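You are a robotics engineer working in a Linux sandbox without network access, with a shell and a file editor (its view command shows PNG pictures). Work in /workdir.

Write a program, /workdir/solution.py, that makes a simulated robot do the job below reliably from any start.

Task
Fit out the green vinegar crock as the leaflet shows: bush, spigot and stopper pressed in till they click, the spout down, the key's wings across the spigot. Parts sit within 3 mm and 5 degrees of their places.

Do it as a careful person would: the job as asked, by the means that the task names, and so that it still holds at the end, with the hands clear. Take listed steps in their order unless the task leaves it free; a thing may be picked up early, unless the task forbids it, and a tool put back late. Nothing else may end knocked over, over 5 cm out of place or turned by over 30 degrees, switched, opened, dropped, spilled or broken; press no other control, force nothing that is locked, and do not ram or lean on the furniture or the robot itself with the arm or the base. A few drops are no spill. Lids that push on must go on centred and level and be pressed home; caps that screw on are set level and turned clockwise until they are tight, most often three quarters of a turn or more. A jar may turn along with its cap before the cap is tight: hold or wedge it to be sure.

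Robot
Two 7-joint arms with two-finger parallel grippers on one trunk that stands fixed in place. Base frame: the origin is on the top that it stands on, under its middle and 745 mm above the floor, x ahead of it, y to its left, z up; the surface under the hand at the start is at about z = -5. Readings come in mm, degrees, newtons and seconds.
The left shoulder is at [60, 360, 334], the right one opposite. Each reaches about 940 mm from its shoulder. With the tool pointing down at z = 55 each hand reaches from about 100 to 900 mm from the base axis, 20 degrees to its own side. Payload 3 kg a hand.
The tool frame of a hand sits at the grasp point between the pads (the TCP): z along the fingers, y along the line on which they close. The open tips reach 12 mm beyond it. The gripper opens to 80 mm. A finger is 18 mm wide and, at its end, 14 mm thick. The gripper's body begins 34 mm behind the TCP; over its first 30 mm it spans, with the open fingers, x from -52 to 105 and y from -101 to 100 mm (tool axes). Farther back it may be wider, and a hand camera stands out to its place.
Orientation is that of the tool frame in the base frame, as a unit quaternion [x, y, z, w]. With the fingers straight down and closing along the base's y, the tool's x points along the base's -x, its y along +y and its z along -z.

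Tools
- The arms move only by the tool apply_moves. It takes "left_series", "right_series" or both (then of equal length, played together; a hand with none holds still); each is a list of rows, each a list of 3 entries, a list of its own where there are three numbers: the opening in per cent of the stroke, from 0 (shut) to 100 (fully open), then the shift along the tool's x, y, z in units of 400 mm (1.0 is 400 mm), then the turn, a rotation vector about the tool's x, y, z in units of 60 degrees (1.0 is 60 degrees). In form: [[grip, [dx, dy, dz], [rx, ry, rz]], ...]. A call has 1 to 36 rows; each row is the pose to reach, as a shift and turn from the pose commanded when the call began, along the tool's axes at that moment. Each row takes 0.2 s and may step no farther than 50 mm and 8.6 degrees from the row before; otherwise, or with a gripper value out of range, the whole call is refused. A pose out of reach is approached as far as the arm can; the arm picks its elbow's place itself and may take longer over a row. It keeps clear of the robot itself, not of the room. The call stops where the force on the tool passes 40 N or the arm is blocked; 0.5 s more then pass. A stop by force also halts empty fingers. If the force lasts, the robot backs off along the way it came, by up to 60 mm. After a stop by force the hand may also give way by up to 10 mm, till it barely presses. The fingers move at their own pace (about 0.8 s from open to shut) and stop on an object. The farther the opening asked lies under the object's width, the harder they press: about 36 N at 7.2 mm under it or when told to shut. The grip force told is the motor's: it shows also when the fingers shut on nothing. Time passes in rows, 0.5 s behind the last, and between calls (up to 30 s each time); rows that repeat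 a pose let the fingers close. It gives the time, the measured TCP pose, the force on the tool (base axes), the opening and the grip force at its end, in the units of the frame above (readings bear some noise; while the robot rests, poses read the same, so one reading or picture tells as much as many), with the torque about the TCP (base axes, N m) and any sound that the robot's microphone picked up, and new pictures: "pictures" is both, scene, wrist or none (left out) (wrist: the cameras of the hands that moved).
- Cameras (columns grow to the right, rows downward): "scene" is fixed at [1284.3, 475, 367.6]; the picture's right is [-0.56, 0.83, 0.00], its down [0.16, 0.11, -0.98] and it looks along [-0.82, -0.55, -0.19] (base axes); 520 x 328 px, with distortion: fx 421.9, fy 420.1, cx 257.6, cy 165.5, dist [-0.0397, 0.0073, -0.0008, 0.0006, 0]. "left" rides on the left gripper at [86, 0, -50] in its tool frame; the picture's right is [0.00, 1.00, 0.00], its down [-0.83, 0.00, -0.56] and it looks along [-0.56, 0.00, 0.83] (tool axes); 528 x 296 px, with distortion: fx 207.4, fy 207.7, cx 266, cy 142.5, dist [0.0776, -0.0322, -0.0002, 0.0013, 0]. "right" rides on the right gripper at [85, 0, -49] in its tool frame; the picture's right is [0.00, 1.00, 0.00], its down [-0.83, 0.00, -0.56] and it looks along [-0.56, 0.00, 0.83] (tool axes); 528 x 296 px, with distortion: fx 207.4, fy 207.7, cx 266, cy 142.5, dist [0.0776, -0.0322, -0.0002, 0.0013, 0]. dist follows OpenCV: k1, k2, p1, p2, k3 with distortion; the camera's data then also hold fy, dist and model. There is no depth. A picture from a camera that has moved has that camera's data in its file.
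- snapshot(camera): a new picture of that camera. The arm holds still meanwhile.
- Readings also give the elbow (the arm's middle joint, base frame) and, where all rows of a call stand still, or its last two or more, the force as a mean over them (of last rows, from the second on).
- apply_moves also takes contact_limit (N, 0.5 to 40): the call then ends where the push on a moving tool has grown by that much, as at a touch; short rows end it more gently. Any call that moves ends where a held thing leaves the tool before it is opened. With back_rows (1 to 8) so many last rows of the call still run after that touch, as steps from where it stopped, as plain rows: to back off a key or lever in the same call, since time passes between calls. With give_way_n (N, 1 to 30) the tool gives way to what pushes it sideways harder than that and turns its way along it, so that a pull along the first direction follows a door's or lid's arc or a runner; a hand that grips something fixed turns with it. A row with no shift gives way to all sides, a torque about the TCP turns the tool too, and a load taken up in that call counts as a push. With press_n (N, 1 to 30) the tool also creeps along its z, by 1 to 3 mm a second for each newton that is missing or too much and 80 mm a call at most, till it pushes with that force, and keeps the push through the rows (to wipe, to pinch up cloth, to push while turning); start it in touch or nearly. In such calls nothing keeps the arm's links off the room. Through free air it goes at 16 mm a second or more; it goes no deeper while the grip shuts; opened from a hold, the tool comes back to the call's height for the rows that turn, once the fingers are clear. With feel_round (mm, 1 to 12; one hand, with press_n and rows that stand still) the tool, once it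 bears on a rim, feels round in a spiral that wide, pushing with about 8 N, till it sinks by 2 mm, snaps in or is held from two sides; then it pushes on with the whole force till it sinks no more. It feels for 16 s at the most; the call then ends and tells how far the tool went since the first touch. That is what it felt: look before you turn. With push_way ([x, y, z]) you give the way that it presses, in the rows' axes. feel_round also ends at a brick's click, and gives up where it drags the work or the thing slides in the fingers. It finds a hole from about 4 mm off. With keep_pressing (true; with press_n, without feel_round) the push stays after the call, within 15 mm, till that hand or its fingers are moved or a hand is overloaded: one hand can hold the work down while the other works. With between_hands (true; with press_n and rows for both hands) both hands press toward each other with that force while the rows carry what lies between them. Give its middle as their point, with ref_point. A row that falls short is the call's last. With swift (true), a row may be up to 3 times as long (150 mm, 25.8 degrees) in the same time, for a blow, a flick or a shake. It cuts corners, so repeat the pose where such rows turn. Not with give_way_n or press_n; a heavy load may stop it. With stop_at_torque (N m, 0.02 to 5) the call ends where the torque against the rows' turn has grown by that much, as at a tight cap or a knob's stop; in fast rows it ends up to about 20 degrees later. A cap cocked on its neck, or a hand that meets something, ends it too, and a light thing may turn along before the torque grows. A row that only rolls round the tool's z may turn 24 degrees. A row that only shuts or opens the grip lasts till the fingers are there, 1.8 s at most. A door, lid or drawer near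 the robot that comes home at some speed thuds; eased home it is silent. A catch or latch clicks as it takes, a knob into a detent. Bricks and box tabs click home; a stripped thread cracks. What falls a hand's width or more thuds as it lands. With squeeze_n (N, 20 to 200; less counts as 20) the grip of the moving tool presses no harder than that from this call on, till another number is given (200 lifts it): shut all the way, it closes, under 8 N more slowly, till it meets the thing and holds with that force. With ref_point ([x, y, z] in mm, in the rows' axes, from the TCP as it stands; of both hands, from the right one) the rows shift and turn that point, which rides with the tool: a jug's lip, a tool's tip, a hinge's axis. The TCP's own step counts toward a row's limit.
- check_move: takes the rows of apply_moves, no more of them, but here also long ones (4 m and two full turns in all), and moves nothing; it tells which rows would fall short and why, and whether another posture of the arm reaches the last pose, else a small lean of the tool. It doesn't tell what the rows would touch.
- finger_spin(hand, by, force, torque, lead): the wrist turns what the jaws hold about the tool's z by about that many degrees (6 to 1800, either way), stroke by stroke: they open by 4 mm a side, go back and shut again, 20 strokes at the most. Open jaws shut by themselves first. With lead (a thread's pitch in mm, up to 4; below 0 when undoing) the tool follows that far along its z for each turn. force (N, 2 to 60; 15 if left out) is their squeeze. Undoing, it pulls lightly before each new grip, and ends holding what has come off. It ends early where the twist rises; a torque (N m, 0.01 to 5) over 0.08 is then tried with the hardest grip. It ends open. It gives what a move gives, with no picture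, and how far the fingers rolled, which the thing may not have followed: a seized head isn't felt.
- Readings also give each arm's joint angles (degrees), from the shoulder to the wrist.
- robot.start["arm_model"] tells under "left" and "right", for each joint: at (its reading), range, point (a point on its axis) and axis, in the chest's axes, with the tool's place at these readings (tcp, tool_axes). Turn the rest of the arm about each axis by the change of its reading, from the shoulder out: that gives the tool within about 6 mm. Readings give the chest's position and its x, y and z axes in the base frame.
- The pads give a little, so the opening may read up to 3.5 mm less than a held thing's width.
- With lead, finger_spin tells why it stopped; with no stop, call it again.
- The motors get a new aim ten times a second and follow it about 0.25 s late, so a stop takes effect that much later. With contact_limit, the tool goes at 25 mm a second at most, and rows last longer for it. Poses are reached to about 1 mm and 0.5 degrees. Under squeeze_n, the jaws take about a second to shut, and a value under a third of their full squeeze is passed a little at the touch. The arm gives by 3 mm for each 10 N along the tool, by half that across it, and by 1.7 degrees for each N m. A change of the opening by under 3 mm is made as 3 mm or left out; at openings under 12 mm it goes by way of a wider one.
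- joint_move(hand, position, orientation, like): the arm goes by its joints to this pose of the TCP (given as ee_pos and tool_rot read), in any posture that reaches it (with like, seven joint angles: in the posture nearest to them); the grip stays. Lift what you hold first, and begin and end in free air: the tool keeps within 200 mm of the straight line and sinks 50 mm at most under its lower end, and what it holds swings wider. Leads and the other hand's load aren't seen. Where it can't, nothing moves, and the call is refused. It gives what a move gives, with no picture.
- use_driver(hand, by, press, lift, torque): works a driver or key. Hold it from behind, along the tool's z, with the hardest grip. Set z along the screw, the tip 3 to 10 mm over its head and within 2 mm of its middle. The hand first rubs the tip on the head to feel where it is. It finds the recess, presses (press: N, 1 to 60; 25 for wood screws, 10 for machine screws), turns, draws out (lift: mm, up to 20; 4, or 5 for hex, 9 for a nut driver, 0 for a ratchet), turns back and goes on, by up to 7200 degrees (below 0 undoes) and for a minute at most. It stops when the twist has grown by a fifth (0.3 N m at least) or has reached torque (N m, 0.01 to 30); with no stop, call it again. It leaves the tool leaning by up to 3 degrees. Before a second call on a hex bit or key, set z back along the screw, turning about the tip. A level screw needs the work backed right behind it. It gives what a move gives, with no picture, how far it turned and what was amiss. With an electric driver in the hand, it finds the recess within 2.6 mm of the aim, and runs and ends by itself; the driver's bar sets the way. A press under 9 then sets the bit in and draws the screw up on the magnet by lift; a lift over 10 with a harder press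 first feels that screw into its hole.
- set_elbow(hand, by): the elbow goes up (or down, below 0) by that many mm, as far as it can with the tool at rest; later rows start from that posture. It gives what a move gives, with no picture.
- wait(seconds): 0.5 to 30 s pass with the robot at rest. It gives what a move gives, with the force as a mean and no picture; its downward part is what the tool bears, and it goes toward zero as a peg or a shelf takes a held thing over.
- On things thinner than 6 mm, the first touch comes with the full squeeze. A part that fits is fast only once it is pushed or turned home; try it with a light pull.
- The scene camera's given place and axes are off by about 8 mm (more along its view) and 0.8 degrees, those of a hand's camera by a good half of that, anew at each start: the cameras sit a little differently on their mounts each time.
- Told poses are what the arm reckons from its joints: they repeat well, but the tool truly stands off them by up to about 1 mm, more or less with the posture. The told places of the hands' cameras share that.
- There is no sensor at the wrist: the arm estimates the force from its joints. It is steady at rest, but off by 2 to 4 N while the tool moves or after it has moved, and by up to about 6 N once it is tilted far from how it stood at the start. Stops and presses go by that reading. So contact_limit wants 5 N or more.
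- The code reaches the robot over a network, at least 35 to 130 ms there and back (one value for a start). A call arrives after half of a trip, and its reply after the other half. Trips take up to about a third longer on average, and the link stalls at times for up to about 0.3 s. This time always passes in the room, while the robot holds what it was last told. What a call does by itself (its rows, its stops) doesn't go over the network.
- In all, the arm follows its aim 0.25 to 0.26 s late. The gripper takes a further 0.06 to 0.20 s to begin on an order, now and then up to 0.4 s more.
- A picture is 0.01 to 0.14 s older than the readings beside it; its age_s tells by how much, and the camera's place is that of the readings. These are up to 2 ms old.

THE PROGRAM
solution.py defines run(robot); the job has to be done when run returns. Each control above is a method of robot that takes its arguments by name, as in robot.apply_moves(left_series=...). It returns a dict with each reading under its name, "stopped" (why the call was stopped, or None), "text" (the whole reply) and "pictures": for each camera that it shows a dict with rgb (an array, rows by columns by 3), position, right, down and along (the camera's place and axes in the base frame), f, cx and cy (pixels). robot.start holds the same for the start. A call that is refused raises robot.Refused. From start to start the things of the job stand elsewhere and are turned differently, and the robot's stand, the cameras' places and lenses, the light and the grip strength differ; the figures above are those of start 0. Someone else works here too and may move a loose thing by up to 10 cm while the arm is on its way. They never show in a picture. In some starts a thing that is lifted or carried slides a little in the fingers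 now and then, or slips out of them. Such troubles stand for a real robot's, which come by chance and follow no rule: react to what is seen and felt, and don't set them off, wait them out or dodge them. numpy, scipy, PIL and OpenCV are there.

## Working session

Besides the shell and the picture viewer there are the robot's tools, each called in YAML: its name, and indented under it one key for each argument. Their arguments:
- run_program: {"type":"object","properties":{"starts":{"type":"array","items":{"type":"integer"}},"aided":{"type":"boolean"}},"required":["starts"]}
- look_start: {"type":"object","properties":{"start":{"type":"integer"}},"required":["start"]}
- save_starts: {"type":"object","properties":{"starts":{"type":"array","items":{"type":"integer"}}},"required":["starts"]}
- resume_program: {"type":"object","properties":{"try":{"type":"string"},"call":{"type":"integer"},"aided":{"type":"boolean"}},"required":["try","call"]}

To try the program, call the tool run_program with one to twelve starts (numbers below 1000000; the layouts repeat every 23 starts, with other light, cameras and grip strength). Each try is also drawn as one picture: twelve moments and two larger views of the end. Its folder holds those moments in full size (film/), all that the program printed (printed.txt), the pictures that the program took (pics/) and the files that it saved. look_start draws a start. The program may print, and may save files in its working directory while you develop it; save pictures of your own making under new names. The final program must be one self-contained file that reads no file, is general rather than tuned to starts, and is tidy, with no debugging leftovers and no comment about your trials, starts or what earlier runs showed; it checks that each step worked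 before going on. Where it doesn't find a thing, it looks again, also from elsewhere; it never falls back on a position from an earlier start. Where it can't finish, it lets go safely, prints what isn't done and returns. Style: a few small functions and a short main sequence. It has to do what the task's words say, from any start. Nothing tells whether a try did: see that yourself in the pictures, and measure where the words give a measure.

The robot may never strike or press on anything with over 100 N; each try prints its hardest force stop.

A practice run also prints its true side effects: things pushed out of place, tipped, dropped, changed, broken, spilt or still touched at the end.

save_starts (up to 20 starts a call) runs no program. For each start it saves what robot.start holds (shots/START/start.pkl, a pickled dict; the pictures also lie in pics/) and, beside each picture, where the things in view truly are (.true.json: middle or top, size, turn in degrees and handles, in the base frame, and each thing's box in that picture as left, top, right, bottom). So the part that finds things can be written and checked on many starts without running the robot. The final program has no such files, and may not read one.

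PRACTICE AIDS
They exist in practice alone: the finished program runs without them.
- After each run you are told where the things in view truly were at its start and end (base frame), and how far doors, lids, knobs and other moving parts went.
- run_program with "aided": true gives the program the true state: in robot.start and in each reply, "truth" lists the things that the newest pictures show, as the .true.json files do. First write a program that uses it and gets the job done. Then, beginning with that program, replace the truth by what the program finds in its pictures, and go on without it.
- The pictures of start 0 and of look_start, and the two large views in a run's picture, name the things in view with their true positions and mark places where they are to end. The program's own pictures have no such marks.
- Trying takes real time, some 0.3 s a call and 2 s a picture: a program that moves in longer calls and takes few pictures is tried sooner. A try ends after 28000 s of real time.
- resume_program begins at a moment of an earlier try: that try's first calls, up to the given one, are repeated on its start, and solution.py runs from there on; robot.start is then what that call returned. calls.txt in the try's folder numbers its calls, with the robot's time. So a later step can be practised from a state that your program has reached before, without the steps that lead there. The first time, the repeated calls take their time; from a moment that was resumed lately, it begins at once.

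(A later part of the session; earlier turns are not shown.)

```bash
cd /workdir && cat src/f_task.py
```

```text
# ---------------------------------------------------------------- looking round

def loose_parts():
    return [part for part in PARTS if not part.started and not part.fitted]


def survey(arms, attempt):
    """Find the board, the crock and the loose parts, first from high up and then from closer by."""
    views = []
    for arm in arms:
        x, y = 420 + 50 * np.sin(2 * attempt), arm.shoulder[1] * (0.55 + 0.2 * (attempt % 2))
        arm.reach(pose(x, y, 460, yaw=180) @ pose(pitch=-28) @ DOWN, rest=1)
        arm.calibrate()
        views.append(arm.look())
    BOARD.at = find_board(views)
    CROCK.at = find_crock(views)
    views = [look_at(arms, apply(BOARD.at, [0, 280, 0]), 360).look()]
    front = heading(CROCK.at[:3, 0]) + np.array([-30, 0, 30])
    close = side_views(look_at(arms, apply(CROCK.at, [30, 0, 180]), 200, yaws=front, slants=(30, 40)))
    CROCK.at, agree = measure(CROCK, around(CROCK.at, 5) + around(slide(CROCK, CROCK.at, close[0], 12)[1], 5), close)
    check(CROCK, "close", agree)
    if agree < 0.38:
        raise Lost("the crock is not seen clearly")
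    BOARD.at[2, 3], CROCK.spot = CROCK.at[2, 3], CROCK.at[:3, 3] if CROCK.spot is None else CROCK.spot
    views += [close[0], look_at(arms, apply(BOARD.at, [0, -280, 0]), 360).look()]
    for part in PARTS:
        part.at = CROCK.at @ part.sticks if part.started else None
    for part in sorted(loose_parts(), key=lambda part: -np.ptp(part.cloud, axis=0).prod()):
        sure, at = find_part(part, views, BOARD.at[:3, 3], (180, 450))
        part.at = at if sure > 1.1 else None
        check(part, "survey")


def search(part, arms):
    """Look for the part from one place after another, beginning where it was last."""
    half_board = (-70, 160), (110, 130), (-70, 370), (110, 370)
    spots = apply(BOARD.at, [(x, side * y, 0) for x, y in half_board for side in (1, -1)])
    if part.spot is not None:
        spots = sorted([part.spot, *spots], key=lambda spot: norm(spot - part.spot))
    part.sticks, part.strayed, best = None, True, (0.95, None)
    for spot in spots:
        views = side_views(look_at(arms, spot, 260, slants=(0, 10, 25)))
        best = max(best, find_strayed(part, views, spot), key=lambda b: b[0])
        if best[0] > 1.2:
            break
    if best[1] is None:
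        raise Lost(f"the {part.name} is not in sight")
    part.at = best[1]
    check(part, "search")


# ---------------------------------------------------------------- planning

@dataclass
class Grasp:
    arm: Arm
    at: np.ndarray          # the tool's pose in the part's frame
    width: float            # the part's width between the pads
    proper: bool = True     # whether it is square on the handle


def seats(part):
    """The poses in which the part would sit right."""
    return [CROCK.at @ part.seat @ pose(yaw=turn) for turn in part.turns]


def nearest_seat(part):
    return min(seats(part), key=lambda seat: norm(turn_between(seat, part.at)))


def lookout(part, goal):
    """Where the hand halts on its way to this pose at the seat: so far back that its camera sees past the fingers."""
    hover = pose(*(0, 0, 35) + seats(part)[0][:3, 2] * (part.depth + 10)) @ goal
    x, _, z = apply(inv(hover) @ CROCK.at, part.mouth[:3])
    return hover @ pose(z=min(0, z + (x - 50) / 1.3))


def rim_pinches(sides):
    """Poses of a hand on the crock's rim at these bearings, in the crock's frame."""
    return [pose(yaw=side) @ pose(54.5, 0, 202, yaw=flip) @ pose(pitch=lean) @ DOWN
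            for side in sides for flip in (90, 270) for lean in range(-30, 31, 15)]


def plan_seating(part, arm, grasp, room):
    """The cost, the part's turn in its seat and, where the crock could slide or tip, the other hand's pose on the rim.

    Where the hands have no room for that, the part is only set in loosely, to be pressed home with a better grasp.
    """
    goals, best = [seat @ grasp for seat in ([part.at] if part.started else seats(part))], (np.inf, None, None)
    rims = rim_pinches(ROUND[3:10] if part is KEY else ROUND)
    hover = (0, 0, 75) if part.started else [(lookout(part, goal) - goal)[:3, 3] + (0, 0, 10) for goal in goals]
    for cost, (_, turn) in itertools.islice(easiest([arm], goals, room, part.width + PLAY, hover=hover), 3):
        if part not in TAP:
            return cost, turn, None
        if not part.started:
            best = min(best, (cost + (130 if part is KEY else 230), turn, None), key=lambda b: b[0])
        poses = [pose(z=z) @ goals[turn] @ pose(y=y) for y, z in ((0, 0), (-30, 35), (30, 35))]
        busy = np.concatenate([np.r_[hand_spheres(at, 80), arm.links(joints)]
                               for at in poses if (joints := arm.solve(at)) is not None])
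        for more, (_, i) in itertools.islice(easiest([arm.other], [CROCK.at @ rim for rim in rims], room, 40, busy), 1):
            best = min(best, (cost + more, turn, rims[i]), key=lambda b: b[0])
    return best


def off_ground(part, tool):
    """This pose of the tool in the part's frame, lifted if the fingertips would else meet what the part lies on."""
    tips = tool[2, 3] + 12 * tool[2, 2] - 9 * abs(tool[2, 0])
    return inv(part.at) @ pose(z=max(0, part.at[2, 3] - grounded(part, part.at)[2, 3] + 0.5 - tips)) @ tool


def grasp_on(part, turn, lean):
    """The tool's pose on the part's handle. A leaning finger reaches lower, so it is set higher over a flange."""
    handle = part.handle + (min(abs(lean), 30) / 10 if part in (KEY, LID, STOPPER) else 0)
    return off_ground(part, part.at @ pose(z=handle, pitch=lean, yaw=turn) @ DOWN @ pose(z=-2.5))


def plan_grasp(part, arms, room, seating=None):
    """The grasp that best suits where the part lies and where it goes, or None. `seating` keeps costs once found."""
    choices = list(itertools.product(part.turns, range(-min(part.lean, 100), 66, 5)))
    grasps = [grasp_on(part, *choice) for choice in choices]
    seating, best = {} if seating is None else seating, (np.inf, None)
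    for cost, (arm, i) in easiest(arms, [part.at @ grasp for grasp in grasps], room, part.width + PLAY):
        if cost > best[0] - min((c for c in seating.values() if c < np.inf), default=0) + 40:
            break
        kind = arm, choices[i] if part.started else choices[i][1]
        if kind not in seating:
            seating[kind] = plan_seating(part, arm, grasps[i], room)[0]
        best = min(best, (cost + seating[kind], Grasp(arm, grasps[i], part.width)), key=lambda b: b[0])
    note("cost", best[0])
    return best[1]


def can_stand(part, grasp):
    """Whether a hand with this grasp can stand the part upright."""
    if not grasp or not grasp.proper or part in (KEY, CUP):
        return False
    tool = grounded(part, pose()) @ grasp.at
    return tool[2, 2] < -0.22 and (hand_spheres(tool, part.width) @ [0, 0, 1, -1]).min() > 7


def pinch(part, tool):
    """This pose of the tool in the part's frame, centred on what lies between the pads, and the width of that."""
    grasp = off_ground(part, tool)
    x, y, z = apply(inv(grasp), part.cloud).T
    between = y[np.maximum(abs(x), z) < max(12, np.maximum(abs(x), z).min() + 3)]
    return grasp @ pose(y=between.min() + np.ptp(between) / 2), np.ptp(between)


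def plan_shift(part, arms, room):
    """The grasp with which the part is best stood up elsewhere, or else any that moves it."""
    turns = ROUND[::3] if part is SPIGOT else part.turns
    grasps = [(grasp_on(part, turn, lean), part.width, True)
              for turn in turns for lean in range(-part.lean, part.lean + 1, 4)]
    grasps += [(*pinch(part, pose(*apply(part.at, [0, 0, z]), pitch=tilt, yaw=yaw) @ DOWN @ pose(x)), False)
               for z in np.linspace(part.cloud[:, 2].min() + 5, part.cloud[:, 2].max() - 5, 4)
               for tilt, x in ((-35, 0), (0, 0), (20, 0), (26, 8)) for yaw in heading(part.at[:3, 2]) + np.array(ROUND)]
    grasps = [grasp for grasp in grasps if 6 < grasp[1] < 80 - PLAY]
    ways = easiest(arms, [part.at @ grasp[0] for grasp in grasps], room, [grasp[1] + PLAY for grasp in grasps])
    best = (np.inf, None)
    for cost, (arm, i) in itertools.takewhile(lambda way: way[0] < best[0], ways):
        grasp = Grasp(arm, *grasps[i])
        cost += (0 if can_stand(part, grasp) else 120) + (0 if grasp.proper else grasp.width)
        best = min(best, (cost, grasp), key=lambda b: b[0])
    return best[1]


def open_places(arm, resting):
    """A sample of the roomy places where the hand can put its part down with these axes, the easiest first."""
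    room, grasp, resting = Room(), inv(arm.hold), grounded(arm.load, resting)
    resting[2, 3] -= min(0, *hand_spheres(resting @ grasp, arm.span + 24)[len(HAND):] @ [0, 0, 1, -1])
    spots = [apply(BOARD.at, [(x, side * y, 0) for x in range(-105, 106, 30) for y in range(110, 381, 30)])
             for side in (1, -1)]
    spots = [spot for half in spots for spot in half[room.tree.query(half + (0, 0, 40))[0].argsort()[-20:]]]
    places = random.sample([pose(*spot, yaw=yaw) @ resting for spot in spots for yaw in ROUND], 150)
    return [places[i] for _, (_, i) in easiest([arm], [place @ grasp for place in places], room, arm.span + 24)]


def free_place(arm):
    """Where to put the held part so that it and the part now due can be taken for their seats.

    Failing that, a place from which it can be stood up will do, and failing that it is tipped over anywhere.
    """
    part, due, arms, seating = arm.load, loose_parts()[0], [arm, arm.other], {}

    def ready():
        return plan_grasp(part, arms, Room(part), seating) and (part is due or plan_grasp(due, arms, Room(due)))

    def standable():
        return can_stand(part, plan_shift(part, arms, Room(part)))

    options = [(pose(), ready)] if can_stand(part, arm.grasp) else []
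    for resting, suits in options + [(arm.origin, ready), (arm.origin, standable)]:
        for place in open_places(arm, resting):
            part.at = place
            suitable, part.at = suits(), None
            if suitable:
                return place
    for tipped in sorted((pose(pitch=tilt) @ DOWN @ arm.hold for tilt in range(-50, 51, 20)), key=lambda at: -at[2, 2]):
        if places := open_places(arm, tipped):
            return random.choice(places)
    raise Trouble(f"there is no room to put the {part.name} down")


def way_out(arm):
    """Poses that lift the held part, after drawing it out from under the crock's belly or tap if it lies there."""
    room = Room(BOARD, *PARTS)
    body = np.r_[hand_spheres(arm.tool, arm.span), np.insert(apply(arm.origin, arm.load.cloud[::10]), 3, 0, 1)]
    shifts = sorted(itertools.product(range(-60, 61, 15), repeat=2), key=norm)
    shift = next((shift for shift in shifts
                  if all(room.clearance(body + (*shift, z, 0)) > 6 for z in range(15, 120, 8))), (0, 0))
    return [pose(*step) @ arm.tool for step in ((0, 0, 12), (*shift, 15), (*shift, 50))]


# ---------------------------------------------------------------- handling

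def take(arm, goal, width, slack=4, play=PLAY):
    """Come down on the goal and shut the fingers on something that wide."""
    if arm.move(pose(z=25) @ goal, goal, grip=width + play, step=3, contact_limit=8):
        if gap(arm.tool, goal) > 4:
            arm.missed.append(goal)
            raise Trouble(f"the {arm.side} hand met something on its way down")
        arm.move(pose(z=1) @ arm.tool, rest=1)
    arm.move(grip=0, rest=5, squeeze_n=60)
    arm.span = arm.read("gripper_width")
    if arm.span < 5 or abs(arm.span - width) > slack:
        raise Trouble(f"the {arm.side} hand did not get a proper grip")
    arm.tare()


def let_go(arm, out=(0, 0, 0)):
    """Open the fingers and draw them off. A pad that clings to the thing is given a pull and time to come free."""
    arm.load, wide = None, arm.grip or min(arm.read("gripper_width") + PLAY, 80)
    arm.move(grip=wide, rest=4)
    for waits in range(25):
        here, away = arm.tool, pose(*np.multiply(out, 12)) @ arm.tool
        if arm.read("gripper_width") > arm.grip - 0.55 or waits > 15:
            arm.move(away, pose(z=25) @ away, step=3, contact_limit=11)
            if not arm.reply["stopped"]:
                break
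        note("CAUGHT")
        arm.move(here, grip=min(wide + 11, 80), step=5, rest=60)
    else:
        raise Trouble(f"the {arm.side} hand does not come free")
    arm.move(pose(z=50) @ away, step=12)
    arm.move(grip=80, rest=2)


def close_in(part, grasp):
    """Bring the hand over the part and measure it on the way; tells whether it is still where it was thought to be."""
    arm, planned, part.spot = grasp.arm, part.at @ grasp.at, part.at[:3, 3]
    park(arm.other)
    travel(arm, pose(z=75) @ planned, grip=80)
    views = side_views(arm)
    if (at := track(part, views)) is None and part.started:
        track_crock(views, WHOLE)
    part.at = at
    check(part, "hover")
    if part.at is None or gap(planned, part.at @ grasp.at) > 15 or norm(turn_between(planned, part.at @ grasp.at)) > 20:
        return False
    arm.reach(pose(z=35) @ part.at @ grasp.at, grip=min(grasp.width + 24, 80), step=15, rest=2)
    views.append(arm.look())
    if not part.started and ((at := track(part, views[2:])) is None or gap(part.at, at) > 4):
        return False
    part.at, _ = measure(part, [part.at], views)
    check(part, "near")
    return True


def pick(part, arms, plan):
    """Take the part, following it if it is moved meanwhile; gives the arm that holds it."""
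    for _ in range(4):
        if part.at is None:
            search(part, arms)
        if (grasp := plan(part, arms, Room(part))) is None:
            raise Trouble(f"the {part.name} cannot be taken for its seat as it lies")
        note("plan", part.name, grasp.arm.side, angle(grasp.at[:3, 2], [0, 0, -1]), plan.__name__, grasp.width, grasp.proper)
        if close_in(part, grasp):
            break
    else:
        part.at = None
        raise Trouble(f"the {part.name} does not stay put")
    arm, goal = grasp.arm, part.at @ off_ground(part, part.at @ grasp.at)
    arm.grasp, arm.origin, part.at = grasp, part.at, part.at if part.started else None
    take(arm, goal, grasp.width, 4 if grasp.proper else 40)
    arm.load, arm.hold = part, pose(y=-(inv(arm.tool) @ goal)[1, 3]) @ inv(arm.tool) @ arm.origin
    if not part.started:
        arm.seen = arm.hold
        arm.seen, arm.clarity = follow_slide(arm, [arm.look()], slack=3.5, sideways=2)
        arm.reach(*way_out(arm), step=12)
    return arm


def put_down(arm, place):
    """Lower the held part onto the place till it touches, and let go."""
    part, goal = arm.load, place @ inv(arm.hold)
    travel(arm, pose(z=35) @ goal)
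    arm.move(pose(z=-3) @ goal, step=2, contact_limit=5)
    let_go(arm)
    part.at, part.spot = place, place[:3, 3]


def draw_crock_off(part, arms):
    """Draw the crock a little away from a part too close to it. Raised at the front, it slides without tipping."""
    away = unit((CROCK.spot - apply(part.at, part.middle)) * (1, 1, 0))
    shift = pose(*(CROCK.spot + 29 * away - CROCK.at[:3, 3])[:2])
    rims = rim_pinches([heading(away @ CROCK.at[:3, :3])])
    _, (arm, i) = next(easiest(arms, [CROCK.at @ rim for rim in rims], Room(), 40), (0, (None, 0)))
    if arm is None or LID.fitted or gap(pose(), shift) < 10 or gap(part.at, CROCK.at) > 190:
        raise Trouble(f"no hand can take the {part.name} as it lies")
    park(arm.other)
    steady_crock(arm, rims[i])
    lifted = pose(z=6) @ arm.tool
    arm.move(lifted, shift @ lifted, shift @ arm.tool, step=1.5, rest=2)
    let_go(arm)
    raise Lost("the crock had to be moved")


def make_ready(part, arms):
    """If the part cannot be taken for its seat, set aside the part in its way, or else stand it up in the open."""
    for _ in range(3):
        if part.at is None:
            search(part, arms)
        if part.started or plan_grasp(part, arms, Room(part)):
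            return
        near = [other for other in loose_parts() if other.at is not None and 0 < gap(other.at, part.at) < 200]
        moved = next((other for other in near if plan_grasp(part, arms, Room(part, other))), part)
        if not plan_shift(moved, arms, Room(moved)):
            draw_crock_off(moved, arms)
        arm = pick(moved, arms, plan_shift)
        put_down(arm, free_place(arm))
        search(moved, arms)


def follow_slide(arm, views, slack, sideways):
    """How the held part now looks in the hand, and how clearly. A slide of more than the slack corrects its hold."""
    views = [View({**views[0].lens, "rgb": view.lens["rgb"]}, views[0].tool, arm.span, arm.mount) for view in views]
    tool, up = views[0].tool, (arm.hold @ inv(arm.origin))[:3, 2]
    plumb = tool @ pose(pitch=heading(-up[::-2]))
    slides = [plumb @ pose(z=z, pitch=pitch) @ inv(plumb)
              for z in (0, -2, 2, 4, 7, 10, 13) for pitch in (0, -5, 5, -9, 9)]
    fits = [refine(arm.load, slid @ tool @ arm.seen, views, [sideways, 0.3, 2, 0.3, 4, 1], plumb) for slid in slides]
    at, agree = max(fits, key=lambda fit: fit[1] + 0.1 * (fit is fits[0]))
    seen = inv(tool) @ at
    slid = seen @ inv(arm.seen)
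    note("slid", slack, slid[:3, 3], turn_between(pose(), slid), fits[0][1], agree)
    if gap(pose(), slid) > slack or norm(turn_between(pose(), slid)) > 2.5 * slack:
        arm.hold, arm.seen = slid @ arm.hold, seen
    return seen, agree


def steady_crock(arm, rim):
    """Pinch the crock's rim."""
    goal = CROCK.at @ rim
    travel(arm, pose(z=45) @ goal, grip=40, rest=1)
    at, agree = measure(CROCK, around(CROCK.at, 4), [arm.look()], LID.mouth, yaw=0)
    check(CROCK, "rim", agree, (at - CROCK.at)[:3, 3], at=at)
    if gap(at, CROCK.at) > 10 or agree < 0.25:
        raise Lost("the crock is not where it was")
    take(arm, blend(goal, at @ rim, 0.5), 11, play=29)


def press(arm, way, force, limit, until=lambda: False):
    """Inch along the way, by the limit at most and giving way to the sides, until the push is that force."""
    start = arm.tool
    for _ in range(40):
        felt = arm.read("wrist_force") - arm.rest_force
        missing, sideways = force + felt @ way, felt - (felt @ way) * way
        if abs(missing) < 2.5 or until() or abs((arm.tool - start)[:3, 3] @ way) > limit:
            break
        shift = way * np.clip(missing / 4, -3, 1.4) + sideways / 10 * (norm(sideways) > 4.5)
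        if arm.move(pose(*shift) @ arm.tool, rest=2):
            break
    note("press", force, missing, _, sideways)
    return missing < 2.5 or until()


def short(arm):
    """How far the held part still stands out of its seat."""
    return (inv(seats(arm.load)[0]) @ arm.tool @ arm.hold)[2, 3]


def withdraw(arm):
    """Draw the held part back from its seat and give up this attempt."""
    part = arm.load
    part.at = part.sticks = None
    back = pose(*seats(part)[0][:3, 2] * (part.depth + 10 - short(arm))) @ arm.tool
    arm.move(back, pose(z=35) @ back, step=6)
    raise Askew(f"the {part.name} did not go into its hole")


def enter(arm, seat):
    """Bring the held part into the mouth of its seat, feeling for the hole if it lands on the rim."""
    part, goal, way = arm.load, seat @ inv(arm.hold), -seat[:3, 2]
    arm.reach(pose(*-way * (part.depth + 5)) @ goal, step=12, within=0.8)
    check(part, "before", at=arm.tool @ arm.hold, look=arm)
    arm.tare()
    Arm.clicks += min(0, clicks_due(part) - part.snaps)     # its own catch cannot hold yet
    arm.move(pose(*way * 3) @ goal, step=2.5, contact_limit=7)
    note("short", short(arm))
    bears = press(arm, way, 9, short(arm) + 7)
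    if short(arm) > part.depth - 5:
        arm.move(rest=8, press_n=8, feel_round=4, push_way=(way @ goal[:3, :3]).tolist())
        bears = press(arm, way, 9, short(arm) + 7)
    note("short", short(arm))
    if not bears or short(arm) > (19 if part is KEY else 5):     # only the key is tight all the way in
        withdraw(arm)
    part.at, part.sticks = arm.tool @ arm.hold, inv(CROCK.at) @ arm.tool @ arm.hold


def clicks_due(part):
    """How many of the catches up to this part's have not been heard to take, or have popped open since."""
    return sum(other.snaps for other in PARTS[:PARTS.index(part) + 1]) - Arm.clicks


def thumb_bush(arm, way):
    """Push on the bush's face with the fingertips, quickly, before it sags out; tells whether it bore the push."""
    arm.load, face = None, arm.tool
    arm.move(grip=BUSH.width + 8, rest=1)
    arm.move(pose(*-22 * way) @ face)
    arm.move(grip=12, rest=1)
    arm.tare()
    arm.move(face, step=2, contact_limit=7)
    bore = press(arm, way, 33, 8, lambda: clicks_due(BUSH) < 1)
    press(arm, way, 2, 12)
    return bore


def press_home(arm, steadied, again):
    """Push the held part in, firmly if the crock is steady; tells whether it clicked or bore the push in its seat."""
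    part, way = arm.load, -seats(arm.load)[0][:3, 2]
    force = 9 if part is GRATE or (part in TAP and not steadied) else 33 if part.snaps else 20
    limit = 2.5 if part is BUSH else short(arm) + 7     # cork may slide in the pinch
    bore = press(arm, way, force, limit, lambda: part.snaps and clicks_due(part) < 1)
    press(arm, way, 2, 12)
    proud = 0 if part.snaps and clicks_due(part) < 1 else max(short(arm), 0)
    note("short", short(arm), Arm.clicks)
    part.at = pose(*way * (short(arm) - proud)) @ arm.tool @ arm.hold
    part.sticks = inv(CROCK.at) @ part.at
    if part is BUSH and clicks_due(part) > 0:
        bore = steadied and thumb_bush(arm, way)
    elif not bore and not again:
        withdraw(arm)
    home = bore and proud < (3 if part.snaps else 2.3 if again else 1.5)
    if home and again and part.snaps:       # what again bears the whole force in its seat has clicked unheard
        Arm.clicks += clicks_due(part)
    return home


def count_as(part, fitted):
    """Count the part as a piece of the crock, or else as sitting loosely in its seat."""
    part.fitted, part.at, part.sticks = (True, None, None) if fitted else (False, seats(part)[0], part.seat)
    CROCK.model[2:] = [Solid(solid.profile, other.seat @ solid.at, solid.slab, solid.stretch)
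                       for other in PARTS if other.fitted for solid in other.model]


def looks_seated(part, views):
    """Whether the pictures show the part in its seat and turned the right way."""
    seat = nearest_seat(part)
    at, agree = max((refine(part, start, views, [2, 2, 2, 1, 1, 5], seat) for start in (seat, part.at)),
                    key=lambda fit: fit[1])
    note("seated", (inv(seat) @ at)[:3, 3], turn_between(seat, at), agree)
    check(part, "nominal", at=seat)
    deep = part.snaps or (inv(seat) @ at)[2, 3] < 3
    return agree > 0.35 and deep and (part is not KEY or abs(turn_between(seat, at)[2]) < 4)


def insert(arm):
    """Bring the held part to its seat, press it home and let go of it."""
    part, again = arm.load, arm.load.started
    _, turn, rim = plan_seating(part, arm, inv(arm.hold), Room(part))
    if turn is None:
        raise Trouble(f"the hands have no room to fit the {part.name}")
    if not again:
        travel(arm, lookout(part, seats(part)[turn] @ inv(arm.hold)))
    if rim is not None:
        steady_crock(arm.other, rim)
    if not again:
        views, hold = side_views(arm), arm.hold
        if follow_slide(arm, views, slack=1.8, sideways=0.35)[1] < 0.42 * arm.clarity:
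            raise Askew(f"the {part.name} sits askew in the fingers")
        if norm(turn_between(hold, arm.hold)) > 5:
            raise Trouble(f"the {part.name} has turned in the fingers")
        track_crock(views, part.mouth)
        enter(arm, seats(part)[turn])
    elif part is KEY or angle(part.at[:3, 2], seats(part)[0][:3, 2]) > 4:
        straight = frame(nearest_seat(part)[:3, :3], apply(part.at, [0, 0, -short(arm)])) @ pose(z=short(arm))
        arm.move(straight @ inv(arm.hold), rest=1)
    if rim is not None:
        press(arm.other, DOWN[:3, 2], 22, 8)
    home = press_home(arm, rim is not None, again)
    let_go(arm, part.at[:3, 2])
    home = home and looks_seated(part, side_views(arm))
    if rim is not None:
        press(arm.other, DOWN[:3, 2], 0, 3)
        park(arm)
        let_go(arm.other)
    if home and not (part.snaps and clicks_due(part) > 0):
        count_as(part, fitted=True)


def clear_hands(arms, keep=None):
    """Let go of everything but the part to keep, putting a loose part back first, and move the free hands away."""
    for arm in arms:
        if (arm.load.started if arm.load else arm.tool[2, 3] < 350):
            let_go(arm)
    for arm in sorted(arms, key=lambda arm: (arm.load is not None, -arm.tool[2, 3])):
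        if arm.load not in (None, keep):
            put_down(arm, free_place(arm) if arm.load.strayed else arm.origin)
        if arm.load is None and BOARD.at is not None:
            park(arm)


# ---------------------------------------------------------------- the job

def fit(part, arms):
    """Fit the part, starting afresh after each trouble unless it keeps coming back; tells whether the part is home."""
    lost, troubles = CROCK.at is None, []
    for attempt in range(20):
        try:
            if troubles:
                anew = lost or isinstance(troubles[-1], Askew) or len(troubles) % 3 == 0
                clear_hands(arms, keep=None if anew else part)
            if lost:
                survey(arms, attempt)
                lost = False
            if not any(arm.load for arm in arms):
                make_ready(part, arms)
                pick(part, arms, plan_grasp)
            insert(next(arm for arm in arms if arm.load))
        except (Trouble, arms[0].robot.Refused) as trouble:
            print(f"{part.name}: {trouble}")
            note("TROUBLE", trouble)
            lost = lost or isinstance(trouble, Lost)
            troubles.append(trouble)
            if list(map(str, troubles)).count(str(trouble)) > 6:
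                break
        if part.fitted:
            break
    return part.fitted


def next_part():
    """The first part that is not home. A spigot that pops loose under the key is pressed in again by its nose."""
    if SPIGOT.fitted and KEY.fitted and clicks_due(SPIGOT) > 0:
        SPIGOT.handle, SPIGOT.width = 55, 14
        count_as(SPIGOT, fitted=False)
    return next((part for part in PARTS if not part.fitted), None)


def run(robot):
    arms = left, right = Arm(robot, "left"), Arm(robot, "right")
    left.other, right.other = right, left
    while part := next_part():
        note("=====", part.name)
        if not fit(part, arms):
            print("Not fitted:", ", ".join(part.name for part in PARTS if not part.fitted))
            break
    try:
        clear_hands(arms)
    except (Trouble, robot.Refused) as trouble:
        print(f"The hands are not parked: {trouble}")
```

```bash
cd /workdir && cat src/e_arm.py src/b_models.py
```

```text
# ---------------------------------------------------------------- moving

TRUNK = np.array([(-10, 0, z, 50 if z < 100 else 35) for z in range(0, 900, 30)], float)
BENDS = list(itertools.product([0], (0, -12), [0], (0, 14), [0], (0, -18, 18), (0, -45, 45)))


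class Trouble(Exception):
    """A step did not go as it should."""


class Askew(Trouble):
    """The held part has to be put down and taken anew."""


class Lost(Trouble):
    """The crock has to be looked for."""


def hand_spheres(tool, opening):
    fingers = [(x, side * (opening / 2 + y), z, r) for side in (1, -1) for x, y, z, r in FINGER_SPHERES]
    spheres = np.r_[HAND, fingers]
    return np.c_[apply(tool, spheres[:, :3]), spheres[:, 3]]


def apart(spheres, others):
    """The least distance between two sets of (x, y, z, radius) spheres."""
    return (norm(spheres[:, None, :3] - others[:, :3], axis=2) - spheres[:, 3:] - others[:, 3]).min()


class Room:
    """The free space round the things as they are now known, and before the leaflet that leans behind the board."""

    def __init__(self, *ignored):
        clouds = [apply(t.at, t.cloud) for t in (BOARD, CROCK, *PARTS) if t.at is not None and t not in ignored]
        if BOARD.at is not None:
            clouds.append(apply(BOARD.at, [(-180 - 0.56 * z, y, z) for y in range(-20, 601, 20)
                                           for z in range(10, 271, 20)]))
        self.tree = cKDTree(np.concatenate([TRUNK[:, :3], *clouds]))

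    def clearance(self, spheres):
        local = apply(inv(BOARD.at), spheres[:, :3])
        height = local[:, 2] + np.clip((abs(local[:, :2]) - (170, 450)).max(1), 0, 12)
        nearest = np.minimum(self.tree.query(spheres[:, :3])[0], height)
        return min((nearest - spheres[:, 3]).min(), apart(spheres, TRUNK))

    def has_place(self, part, at, view):
        """Whether the part could be there: not under the crock, not in anything else, and mostly in view."""
        cloud = apply(at, part.cloud[::11])
        on_cradle = cloud[:, 2].min() > BOARD.at[2, 3] + 3
        if gap(at, CROCK.at) < 75 or not (on_cradle or self.tree.query(cloud.mean(0))[0] > 10):
            return False
        in_view = sample(view.clear, view.project(cloud)[None]) & ~hidden(cloud, view.eye, view.bodies(part))
        return in_view.mean() > 0.7


class Arm:
    """One arm with its hand, its camera and what it holds."""
    clicks = 0      # how many catches hold, going by the sounds heard

    def __init__(self, robot, side):
        self.robot, self.side, self.reply = robot, side, robot.start
        self.mount, self.grip, self.missed = None, self.read("gripper_width"), []
        self.tare()
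        self.other = self.load = self.hold = None       # the other arm, the held part and its pose in the tool's frame
        self.origin = self.grasp = self.span = None     # where and how the part was taken, and its width then
        self.seen = self.clarity = None                 # how it looks in the hand, and how clearly it showed at first
        model = robot.start["arm_model"][side]
        chest = frame(np.transpose(robot.start["chest axes"]), robot.start["chest position"])
        self.zero, self.limits = np.array(model["at"]), np.transpose(model["range"]) + [[6], [-6]]
        self.pivots, self.axes = apply(chest, model["point"]), unit(np.array(model["axis"]) @ chest[:3, :3].T)
        self.tip = chest @ frame(np.transpose(model["tool_axes"]), model["tcp"])
        self.shoulder = self.pivots[0]
        self.home = pose(self.shoulder[0] + 380, self.shoulder[1] * 1.6, 430, 180, 0, 180)
        self.parked = np.r_[hand_spheres(self.home, 80), self.links(self.solve(self.home))]

    def read(self, name):
        return np.array(self.reply[f"{self.side}_{name}"], float)

    def tare(self):
        self.rest_force = self.read("wrist_force")

    def call(self, control, **arguments):
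        reply = getattr(self.robot, control)(**arguments)
        sounds = "".join(line for line in reply["text"].splitlines() if line.startswith("heard"))
        Arm.clicks += sounds.count("snap") - sounds.count("pop")
        return reply

    @property
    def tool(self):
        return frame(Rotation.from_quat(self.read("tool_rot")).as_matrix(), self.read("ee_pos"))

    def forward(self, joints):
        """The tool's pose and the joints' pivots and axes at these joint angles."""
        link, pivots, axes = np.eye(4), [], []
        turns = Rotation.from_rotvec(self.axes * (joints - self.zero)[:, None], degrees=True).as_matrix()
        for pivot, axis, turn in zip(self.pivots, self.axes, turns):
            pivots.append(apply(link, pivot))
            axes.append(link[:3, :3] @ axis)
            link = link @ frame(turn, pivot - turn @ pivot)
        return link @ self.tip, np.array(pivots), np.array(axes)

    def solve(self, goal, joints=None):
        """Joint angles with the elbow up that reach the goal, near the given ones if any; else None."""
        if joints is None:
            joints = self.zero.copy()
            swing = heading(goal[:3, 3] - self.shoulder) - heading(self.tip[:3, 3] - self.shoulder)
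            joints[0] += swing * self.axes[0, 2]
            excess = joints[0] - np.clip(joints[0], -55, 55)      # keeps the elbow off the trunk
            joints[:3] += (-excess, 0, excess)
            joints[6] += (heading(goal[:3, 1]) - heading(self.tip[:3, 1]) - swing) * self.axes[6, 2]
            joints[6] -= 360 * round((joints[6] - self.limits[:, 6].mean()) / 360)
        for _ in range(40):
            tool, pivots, axes = self.forward(joints)
            error = np.r_[goal[:3, 3] - tool[:3, 3], 4 * tool[:3, :3] @ turn_between(tool, goal)]
            if norm(error) < 0.5:
                return joints if joints[3] > 36 else None
            rates = np.r_[np.radians(np.cross(axes, tool[:3, 3] - pivots)).T, 4 * axes.T] * [1, 1, 0.3, 1, 1, 1, 1]
            step = rates.T @ np.linalg.solve(rates @ rates.T + 0.05 * np.eye(6), error) * [1, 1, 0.3, 1, 1, 1, 1]
            joints = np.clip(joints + step / max(1, abs(step).max() / 15), *self.limits)
        return None

    def links(self, joints):
        """Spheres (x, y, z, radius) that cover the arm, from its foot to its wrist."""
        _, pivots, axes = self.forward(joints)
        centres = np.r_[np.linspace(pivots[1] - [0, 0, 300], pivots[1], 4), np.linspace(pivots[1], pivots[3], 4)[1:3],
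                        [pivots[k] + side * axes[k] for k in (1, 3, 5) for side in (60, -60)],
                        np.linspace(pivots[3], pivots[4], 6)[1:]]
        return np.c_[centres, [100, 85] + [62] * (len(centres) - 2)]

    def spheres(self):
        return np.r_[hand_spheres(self.tool, 80), self.links(self.read("joint angles"))]

    def strain(self, joints):
        """How awkward a posture is: joints near their ends, the elbow swung out, the elbow or wrist nearly straight."""
        room = np.minimum(joints - self.limits[0], self.limits[1] - joints)
        return np.clip(20 - room, 0, None).sum() + abs(joints[2]) / 3 + max(0, 75 - joints[3]) + max(0, 20 - joints[5])

    def wariness(self, goal):
        """The cost of a pose for being like those that the hand has failed to get to."""
        cost = sum(max(0, 150 - 6 * norm(turn_between(at, goal))) for at in self.missed if gap(at, goal) < 120)
        return cost if cost < 250 else np.inf

    def series(self, start, goals):
        """The rows for these poses. Their rotation vectors run on smoothly past half a turn."""
        rows, last = [], np.zeros(3)
        for goal in goals:
            turn = turn_between(start, goal)
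            last = min(turn, turn - 360 * unit(turn), key=lambda same: norm(same - last))
            rows.append([float(np.clip(self.grip / 0.8, 0, 100)), ((inv(start) @ goal)[:3, 3] / 400).round(6).tolist(),
                         (last / 60).round(6).tolist()])
        return {f"{self.side}_series": rows}

    def can_follow(self, way):
        return "fall short" not in self.call("check_move", **self.series(self.tool, way))["text"]

    def move(self, *goals, grip=None, step=45, rest=0, **options):
        """Go through the poses in straight lines; tells why it stopped early, if it did."""
        self.grip = self.grip if grip is None else grip
        path = [self.tool]
        for a, b in zip((self.tool, *goals), goals):
            count = int(max(gap(a, b) / step, norm(turn_between(a, b)) / 7.5)) + 1
            path += [blend(a, b, (i + 1) / count) for i in range(count)]
        path += [path[-1]] * rest
        for i in range(0, len(path) - 1, 36):
            self.reply = self.call("apply_moves", **self.series(path[i], path[i + 1:i + 37]), **options)
            if self.load and self.read("gripper_width") < 0.6 * self.span:
                name, self.load = self.load.name, None
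                raise Trouble(f"the {name} slipped out of the fingers")
            if self.reply["stopped"] or "out of reach" in self.reply["text"]:
                return self.reply["stopped"] or f"the {self.side} hand fell short"
        return None

    def reach(self, *goals, within=1.5, **options):
        """Move through free air and make sure that the hand got there."""
        stopped = self.move(*goals, **options)
        for _ in range(3):
            if not stopped and within < gap(self.tool, goals[-1]) < 25:
                stopped = self.move(goals[-1], rest=1)
        if self.reply["stopped"] or gap(self.tool, goals[-1]) > 4:
            self.missed.append(goals[-1])
            raise Trouble(stopped or f"the {self.side} hand fell short")

    def shot(self):
        return self.call("snapshot", camera=self.side)["pictures"][self.side], self.tool, self.read("gripper_width")

    def look(self):
        return View(*self.shot(), self.mount, self.load, self.hold)

    def calibrate(self):
        """Find the camera's mount from pictures of the fingers at several openings."""
        shots = []
        for grip in (16, 48, 80):
            self.move(grip=grip, rest=3)
            shots.append(self.shot())
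        self.mount = find_mount(shots)


def tightness(clearance):
    return 400 / (clearance + 4) if clearance > 0 else np.inf


def crowding(room, hand):
    """The cost of the hand's nearness to things. Only its fingers may come close to the ground."""
    body, fingers = hand[:len(HAND)], hand[len(HAND):]
    if room.clearance(fingers) < -2:
        return np.inf
    return tightness(room.clearance(body) - 5) + tightness((room.tree.query(fingers[:, :3])[0] - fingers[:, 3]).min())


def cheapest(choices, *costs):
    """Yields (sum of the costs, choice), cheapest first. The later costs are only worked out as they are needed."""
    queue = [(0, i, choice, costs) for i, choice in enumerate(choices)]
    while queue and queue[0][0] < np.inf:
        total, i, choice, untried = heapq.heappop(queue)
        if untried:
            heapq.heappush(queue, (total + untried[0](*choice), i, choice, untried[1:]))
        else:
            yield total, choice


def easiest(arms, goals, room, openings=80, avoid=None, hover=(0, 0, 75)):
    """Yields (cost, (arm, index)) for the tool poses that an arm can take and hover over, the easiest first."""
    openings, hovers = np.broadcast_to(openings, len(goals)), np.broadcast_to(hover, (len(goals), 3))
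    rough = [crowding(room, hand_spheres(goal, opening)) + angle(goal[:3, 2], [0, 0, -1]) / 2
             if goal[2, 2] < -0.2 else np.inf for goal, opening in zip(goals, openings)]

    def posture(arm, i):
        costs = []
        for goal in (goals[i], pose(*hovers[i]) @ goals[i]):
            if (joints := arm.solve(goal)) is None:
                return np.inf
            links = arm.links(joints)
            body = np.r_[links[8:], hand_spheres(goal, openings[i])]
            others = np.r_[links[:3], arm.other.parked if avoid is None else avoid]
            costs.append(arm.strain(joints) + tightness(room.clearance(body[:-2 * len(FINGER_SPHERES)]) - 5)
                         + tightness((apart(body, others) - 20) / 3))
        return max(costs)

    return cheapest(itertools.product(arms, range(len(goals))),
                    lambda arm, i: rough[i] + abs(goals[i][1, 3] - arm.shoulder[1]) / 30,
                    lambda arm, i: arm.wariness(goals[i]), posture)


def raised(arm, at, joints, height):
    """A pose over this one at that height, set upright and drawn in as far as the arm needs, with its joints."""
    out = (at[:3, 3] - arm.shoulder)[:2]
    height = max(height, at[2, 3])
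    easy = pose(*arm.shoulder[:2] + unit(out) * np.clip(norm(out), 350, 680), height, 180, 0, heading(at[:3, 1]) + 90)
    for share in np.linspace(0, 1, 6):
        high = blend(frame(at[:3, :3], [*at[:2, 3], height]), easy, share)
        if (solved := arm.solve(high, joints)) is not None:
            return high, solved
    return at, joints


def travel(arm, goal, **options):
    """Go up as far as needed to pass everything, then across, with the joints bent aside if need be, then down."""
    room, other, now, last = Room(), arm.other.spheres(), arm.read("joint angles"), arm.solve(goal)
    load = np.empty((0, 3)) if arm.load is None else apply(arm.hold, arm.load.cloud[::20])
    ends = {height: (raised(arm, arm.tool, now, height), raised(arm, goal, last, height))
            for height in range(80, 431, 50) if last is not None}
    ways, blocked = {}, []

    def risk(height, bend):
        (up, first), (down, second) = ends[height]
        span, tools, clearances = abs(second - first).max(), [], []
        shares = np.linspace(0, 1, min(int(span / 7) + 2, 35))[:, None]
        for joints in first + shares * (second - first) + np.sin(np.pi * shares) * bend * min(1, span / 60):
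            joints = np.clip(joints, *arm.limits)
            tools.append(arm.forward(joints)[0])
            body = np.r_[hand_spheres(tools[-1], 80), arm.links(joints)[8:], np.insert(apply(tools[-1], load), 3, 0, 1)]
            clearances.append(min(room.clearance(body), apart(body, other) - 12, 30))
            if clearances[-1] <= 0 and len(tools) > 1:
                return np.inf
        ways[height, bend] = [up, *tools[1:-1], down, goal]
        return ((3 - np.divide(clearances, 10)) ** 4).sum()

    def detour(height, bend):
        return height / 100 + norm(bend) / 20

    for cost, choice in cheapest(itertools.product(ends, BENDS), detour, risk):
        if blocked.count(choice[0]) < 4 and arm.can_follow(ways[choice]):
            note("travel", arm.side, len(ways), len(blocked), cost, choice)
            return arm.reach(*ways[choice], **options)
        blocked.append(choice[0])
    arm.missed.append(goal)
    raise Trouble(f"the {arm.side} arm finds no free way")


def park(arm):
    """Put the arm out of the other one's way, elbow up."""
    home = arm.home
    if gap(arm.tool, home) > 20:
        travel(arm, home)
    joints = arm.solve(home)
    if abs(joints - arm.read("joint angles")).max() > 15:
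        arm.reply = arm.call("joint_move", hand=arm.side, position=home[:3, 3].tolist(), like=joints.tolist(),
                             orientation=Rotation.from_matrix(home[:3, :3]).as_quat().tolist())


def look_at(arms, point, distance, yaws=ROUND, slants=(0, 10)):
    """Point a camera at the point, from so many degrees off the vertical over it; gives its arm."""
    goals = [pose(*point, pitch=slant, yaw=yaw) @ pose(z=distance, pitch=-34) @ DOWN @ pose(-86, 0, 50)
             for yaw in yaws for slant in slants]
    for _, (arm, i) in easiest(arms, goals, Room(), hover=(0, 0, 0)):
        park(arm.other)
        travel(arm, goals[i], rest=1)
        return arm
    raise Trouble("no camera can get there")


def side_views(arm):
    """Two pictures from either side of where the hand is, as far apart as there is room for."""
    room, middle, views = Room(), arm.tool, []
    for side in (1, -1):
        for at in (middle @ pose(y=side * y) for y in (30, 15, 0)):
            hand = hand_spheres(at, arm.read("gripper_width"))
            if room.clearance(hand) > 10 and apart(hand, arm.other.spheres()) > 20:
                break
        arm.move(at, step=25, rest=1)
        views.append(arm.look())
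    arm.reach(middle, step=25, within=3)
    return views

@dataclass(eq=False)
class Thing:
    """Something in the workplace; `at` is its pose while that is known."""
    name: str
    tint: tuple
    model: list
    turns: tuple = (0,)         # turns about its z axis that leave it looking the same
    at: np.ndarray = None
    spot: np.ndarray = None     # where a part was last, and where the crock was first

    @property
    def cloud(self):
        return np.concatenate([solid.edges[:, 0] for solid in self.model])

    @cached_property
    def middle(self):
        return self.cloud.mean(0)


@dataclass(eq=False)
class Part(Thing):
    """A thing that goes into its seat along its own -z. Once fitted, it counts as a piece of the crock."""
    seat: np.ndarray = None     # its place, in the crock's frame
    mouth: tuple = None         # the sphere of the crock that is looked at to aim it
    depth: float = 0            # how far it goes in
    snaps: bool = False
    handle: float = 0           # how far up its axis the fingers take it
    width: float = 0            # its width there
    lean: float = 100           # how far from its axis the hand may lean
    lies: tuple = ()            # the ways it can lie once fallen: its axis's tilt and its turn about that axis
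    strayed: bool = False       # whether it had to be looked for, and so may lie askew
    sticks: np.ndarray = None   # its pose in the crock's frame while it is part way in
    fitted: bool = False        # whether it is home

    @property
    def started(self):
        return self.sticks is not None


# Tints as log(red / green) and log(blue / green), taken from the board's.
GREY, GREEN, CREAM = (0, 0), (-0.26, -0.54), (0.09, -0.15)
CORK, BOXWOOD, OAK, ROSEWOOD = (0.25, -0.35), (0.23, -0.47), (0.29, -0.4), (0.25, -0.2)
ROUND = tuple(range(0, 360, 30))
BOARD = Thing("board", GREY, [
    Solid([(0, -12), (450, -12), (450, 0), (0, 0)], slab=170 / 450),
    Solid([(6, 0), (15, 0), (15, 18), (6, 18)], pose(80, 310)),
    Solid([(6, 0), (16, 0), (16, 18), (6, 18)], pose(80, -330)),
    Solid([(0, 0), (17, 0), (17, 22), (0, 22)], pose(48, -200), slab=0.25),
    Solid([(0, 0), (13, 0), (13, 6), (0, 6)], pose(66, -200), slab=0.3),
    Solid([(0, 0), (11.5, 0), (11.5, 33), (0, 33)], pose(32, 210), slab=0.45),
    Solid([(0, 0), (11.5, 0), (11.5, 19), (0, 19)], pose(75, 210), slab=1)])
CROCK = Thing("crock", GREEN, [
    Solid([(0, 36), (56, 36), (71.6, 60.5), (80, 90), (81, 120), (79.3, 145.5), (69, 165.5), (58.3, 185.5), (60, 210.4),
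           (51.8, 210.4), (49.3, 207.4), (49.3, 158), (42, 158), (42, 140), (0, 140)]),
    Solid([(13.4, 70), (23.8, 70), (20, 97), (15, 97), (13.4, 95)], pose(z=80, pitch=90))])
BUSH = Part("bush", CORK, [
    Solid([(7.2, -18), (12.2, -18), (13, -16.5), (13, 0), (16.2, 0), (15.6, 16), (8.8, 16), (7.2, 14)])],
    ROUND, seat=pose(97, 0, 80, pitch=90), mouth=(97, 0, 80, 34), depth=18, snaps=True, handle=16.5, width=32,
    lean=180, lies=((0, 0), (79, 0), (180, 0)))
SPIGOT = Part("spigot", BOXWOOD, [
    Solid([(0, -26), (6, -26), (7, -24.5), (7, 0), (11, 0), (9.3, 20), (6.9, 20), (6.9, 54), (0, 58)]),
    Solid([(0, -13), (12.4, -13), (12.4, 14), (6.9, 14), (5.4, 12), (5.4, -10), (0, -10)],
          pose(z=29, pitch=-90)),
    Solid([(0, -6), (5, -4), (6.9, 0), (6.6, 13.5), (0, 13.5)], pose(4, 0, 56, pitch=71))],
    seat=pose(113, 0, 80, pitch=90), mouth=(113, 0, 80, 28), depth=26, snaps=True, handle=29, width=25,
    lean=124, lies=((0, 0), (82, 0), (87, 90), (87, -90), (90, 180)))
KEY = Part("key", ROSEWOOD, [
    Solid([(0, 0), (3.7, 0), (4.7, 1.5), (4.7, 22.2), (8, 22.2), (8, 23.4), (0, 27)]),
    Solid([(0, 26.7), (2.5, 26.8), (3.8, 27.6), (4.6, 28.9), (4.6, 41.7), (3.8, 43), (2.5, 43.8), (0, 43.9)],
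          stretch=14.1)],
    (0, 180), seat=pose(142, 0, 71), mouth=(146, 0, 82, 38), depth=23, handle=35, width=38,
    lies=((98, 0), (90, 90)))
GRATE = Part("grate", OAK, [
    Solid([(0, 0), (47, 0), (48.2, 1.5), (48.2, 7.5), (6.5, 7.5), (6.5, 28), (8.4, 32), (8.4, 52), (0, 52)])],
    ROUND, seat=pose(z=158), mouth=(0, 0, 210, 66), depth=52, handle=42, width=16)
LID = Part("lid", GREEN, [
    Solid([(5.8, 10), (43, 10), (43, 0), (48, 0), (48, 10), (60.5, 10), (61, 14), (17.6, 25.5), (16, 40),
           (8.2, 40), (5.8, 38)])],
    ROUND, seat=pose(z=200.7), mouth=(0, 0, 210, 66), depth=9.5, handle=33.5, width=34)
CUP = Part("cup", CREAM, [
    Solid([(0, 0), (4.5, 0), (5.5, 1.5), (5.5, 24), (19.5, 44.6), (21.1, 64), (18.1, 64), (16.7, 62),
           (16.7, 47), (0, 47)])],
    ROUND, seat=pose(z=210.7), mouth=(0, 0, 238, 26), depth=30, handle=55, width=41, lies=((72, 0), (180, 0)))
STOPPER = Part("stopper", ROSEWOOD, [
    Solid([(0, 0), (15, 0), (16.2, 1.5), (16.2, 14), (20.8, 14), (20.8, 17.5), (10, 21.5), (11, 33.5),
           (6, 37), (0, 37)])],
    ROUND, seat=pose(z=260.7), mouth=(0, 0, 270, 32), depth=14, snaps=True, handle=30.5, width=21,
    lies=((70, 0), (122, 0)))
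PARTS = [BUSH, SPIGOT, KEY, GRATE, LID, CUP, STOPPER]
TAP = [BUSH, SPIGOT, KEY]       # pressing these in would slide or tip the crock

# The hand in the tool's frame: a pad's outline and a finger's hulls (y from the jaw's face), and covering spheres.
PAD = [(9, -1.2, 9.3), (9, 9.4, 9.4), (9, 9.5, -5.3), (-9, 8.6, -5.2), (-9, 0, -5.3)]
FINGER = [[(10.5, -1.5, 11), (10.5, 16, 11), (10.5, -1.5, -7), (10.5, 17, -7)],
          [(12, 7, -6), (12, 17, -6), (12, 5, -40), (12, 34, -40)]]
FINGER_SPHERES = [(3, 7, 3, 9), (-3, 7, 3, 9), (0, 9, -7, 12), (0, 15, -21, 14)]
HAND = np.array([(x, y, z, 12) for x in (-20, 20) for y in range(-90, 91, 30) for z in (-46, -88)]
                + [(x, y, z, 13) for x, z in ((70, -47), (95, -63)) for y in (-10, 10)]
                + [(-40, 0, -46, 12), (-40, 0, -88, 12), (60, 0, -75, 18)]
                + [(0, 0, z, 56) for z in (-140, -200, -260)], float)
DOWN = pose(roll=180)
PLAY = 13       # how much wider than a thing the fingers open to pass it
```

View /workdir/runs/052_start81/film.png

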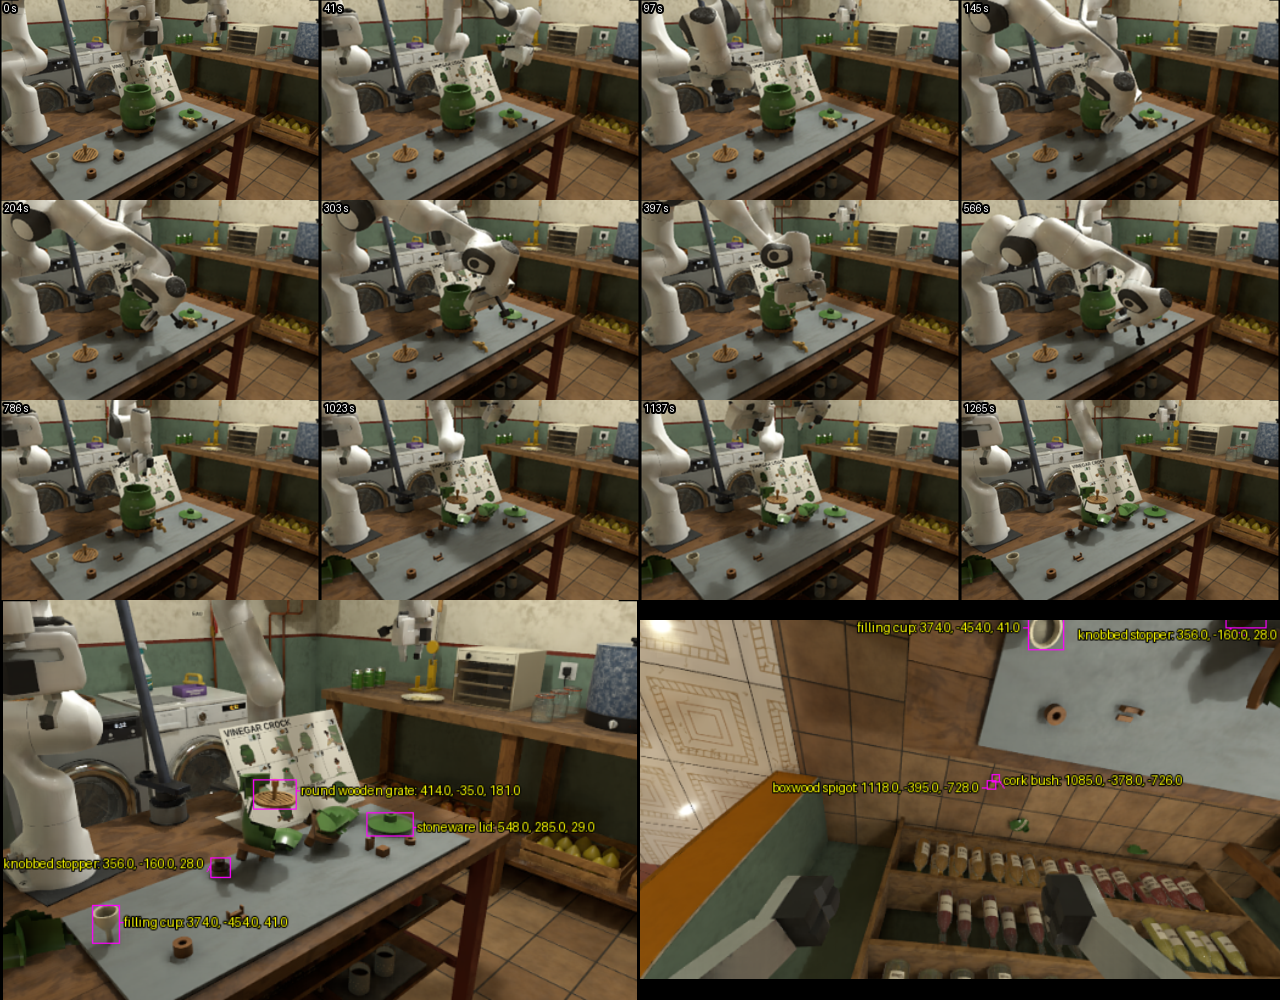

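```bash
cd /workdir && wc -l runs/052_start81/calls.txt && grep -n -i "stop\|thud\|pop" runs/052_start81/calls.txt | cut -c1-220 | head -60; ls runs/052_start81/pics | wc -l
```

```text
651 runs/052_start81/calls.txt
294
```

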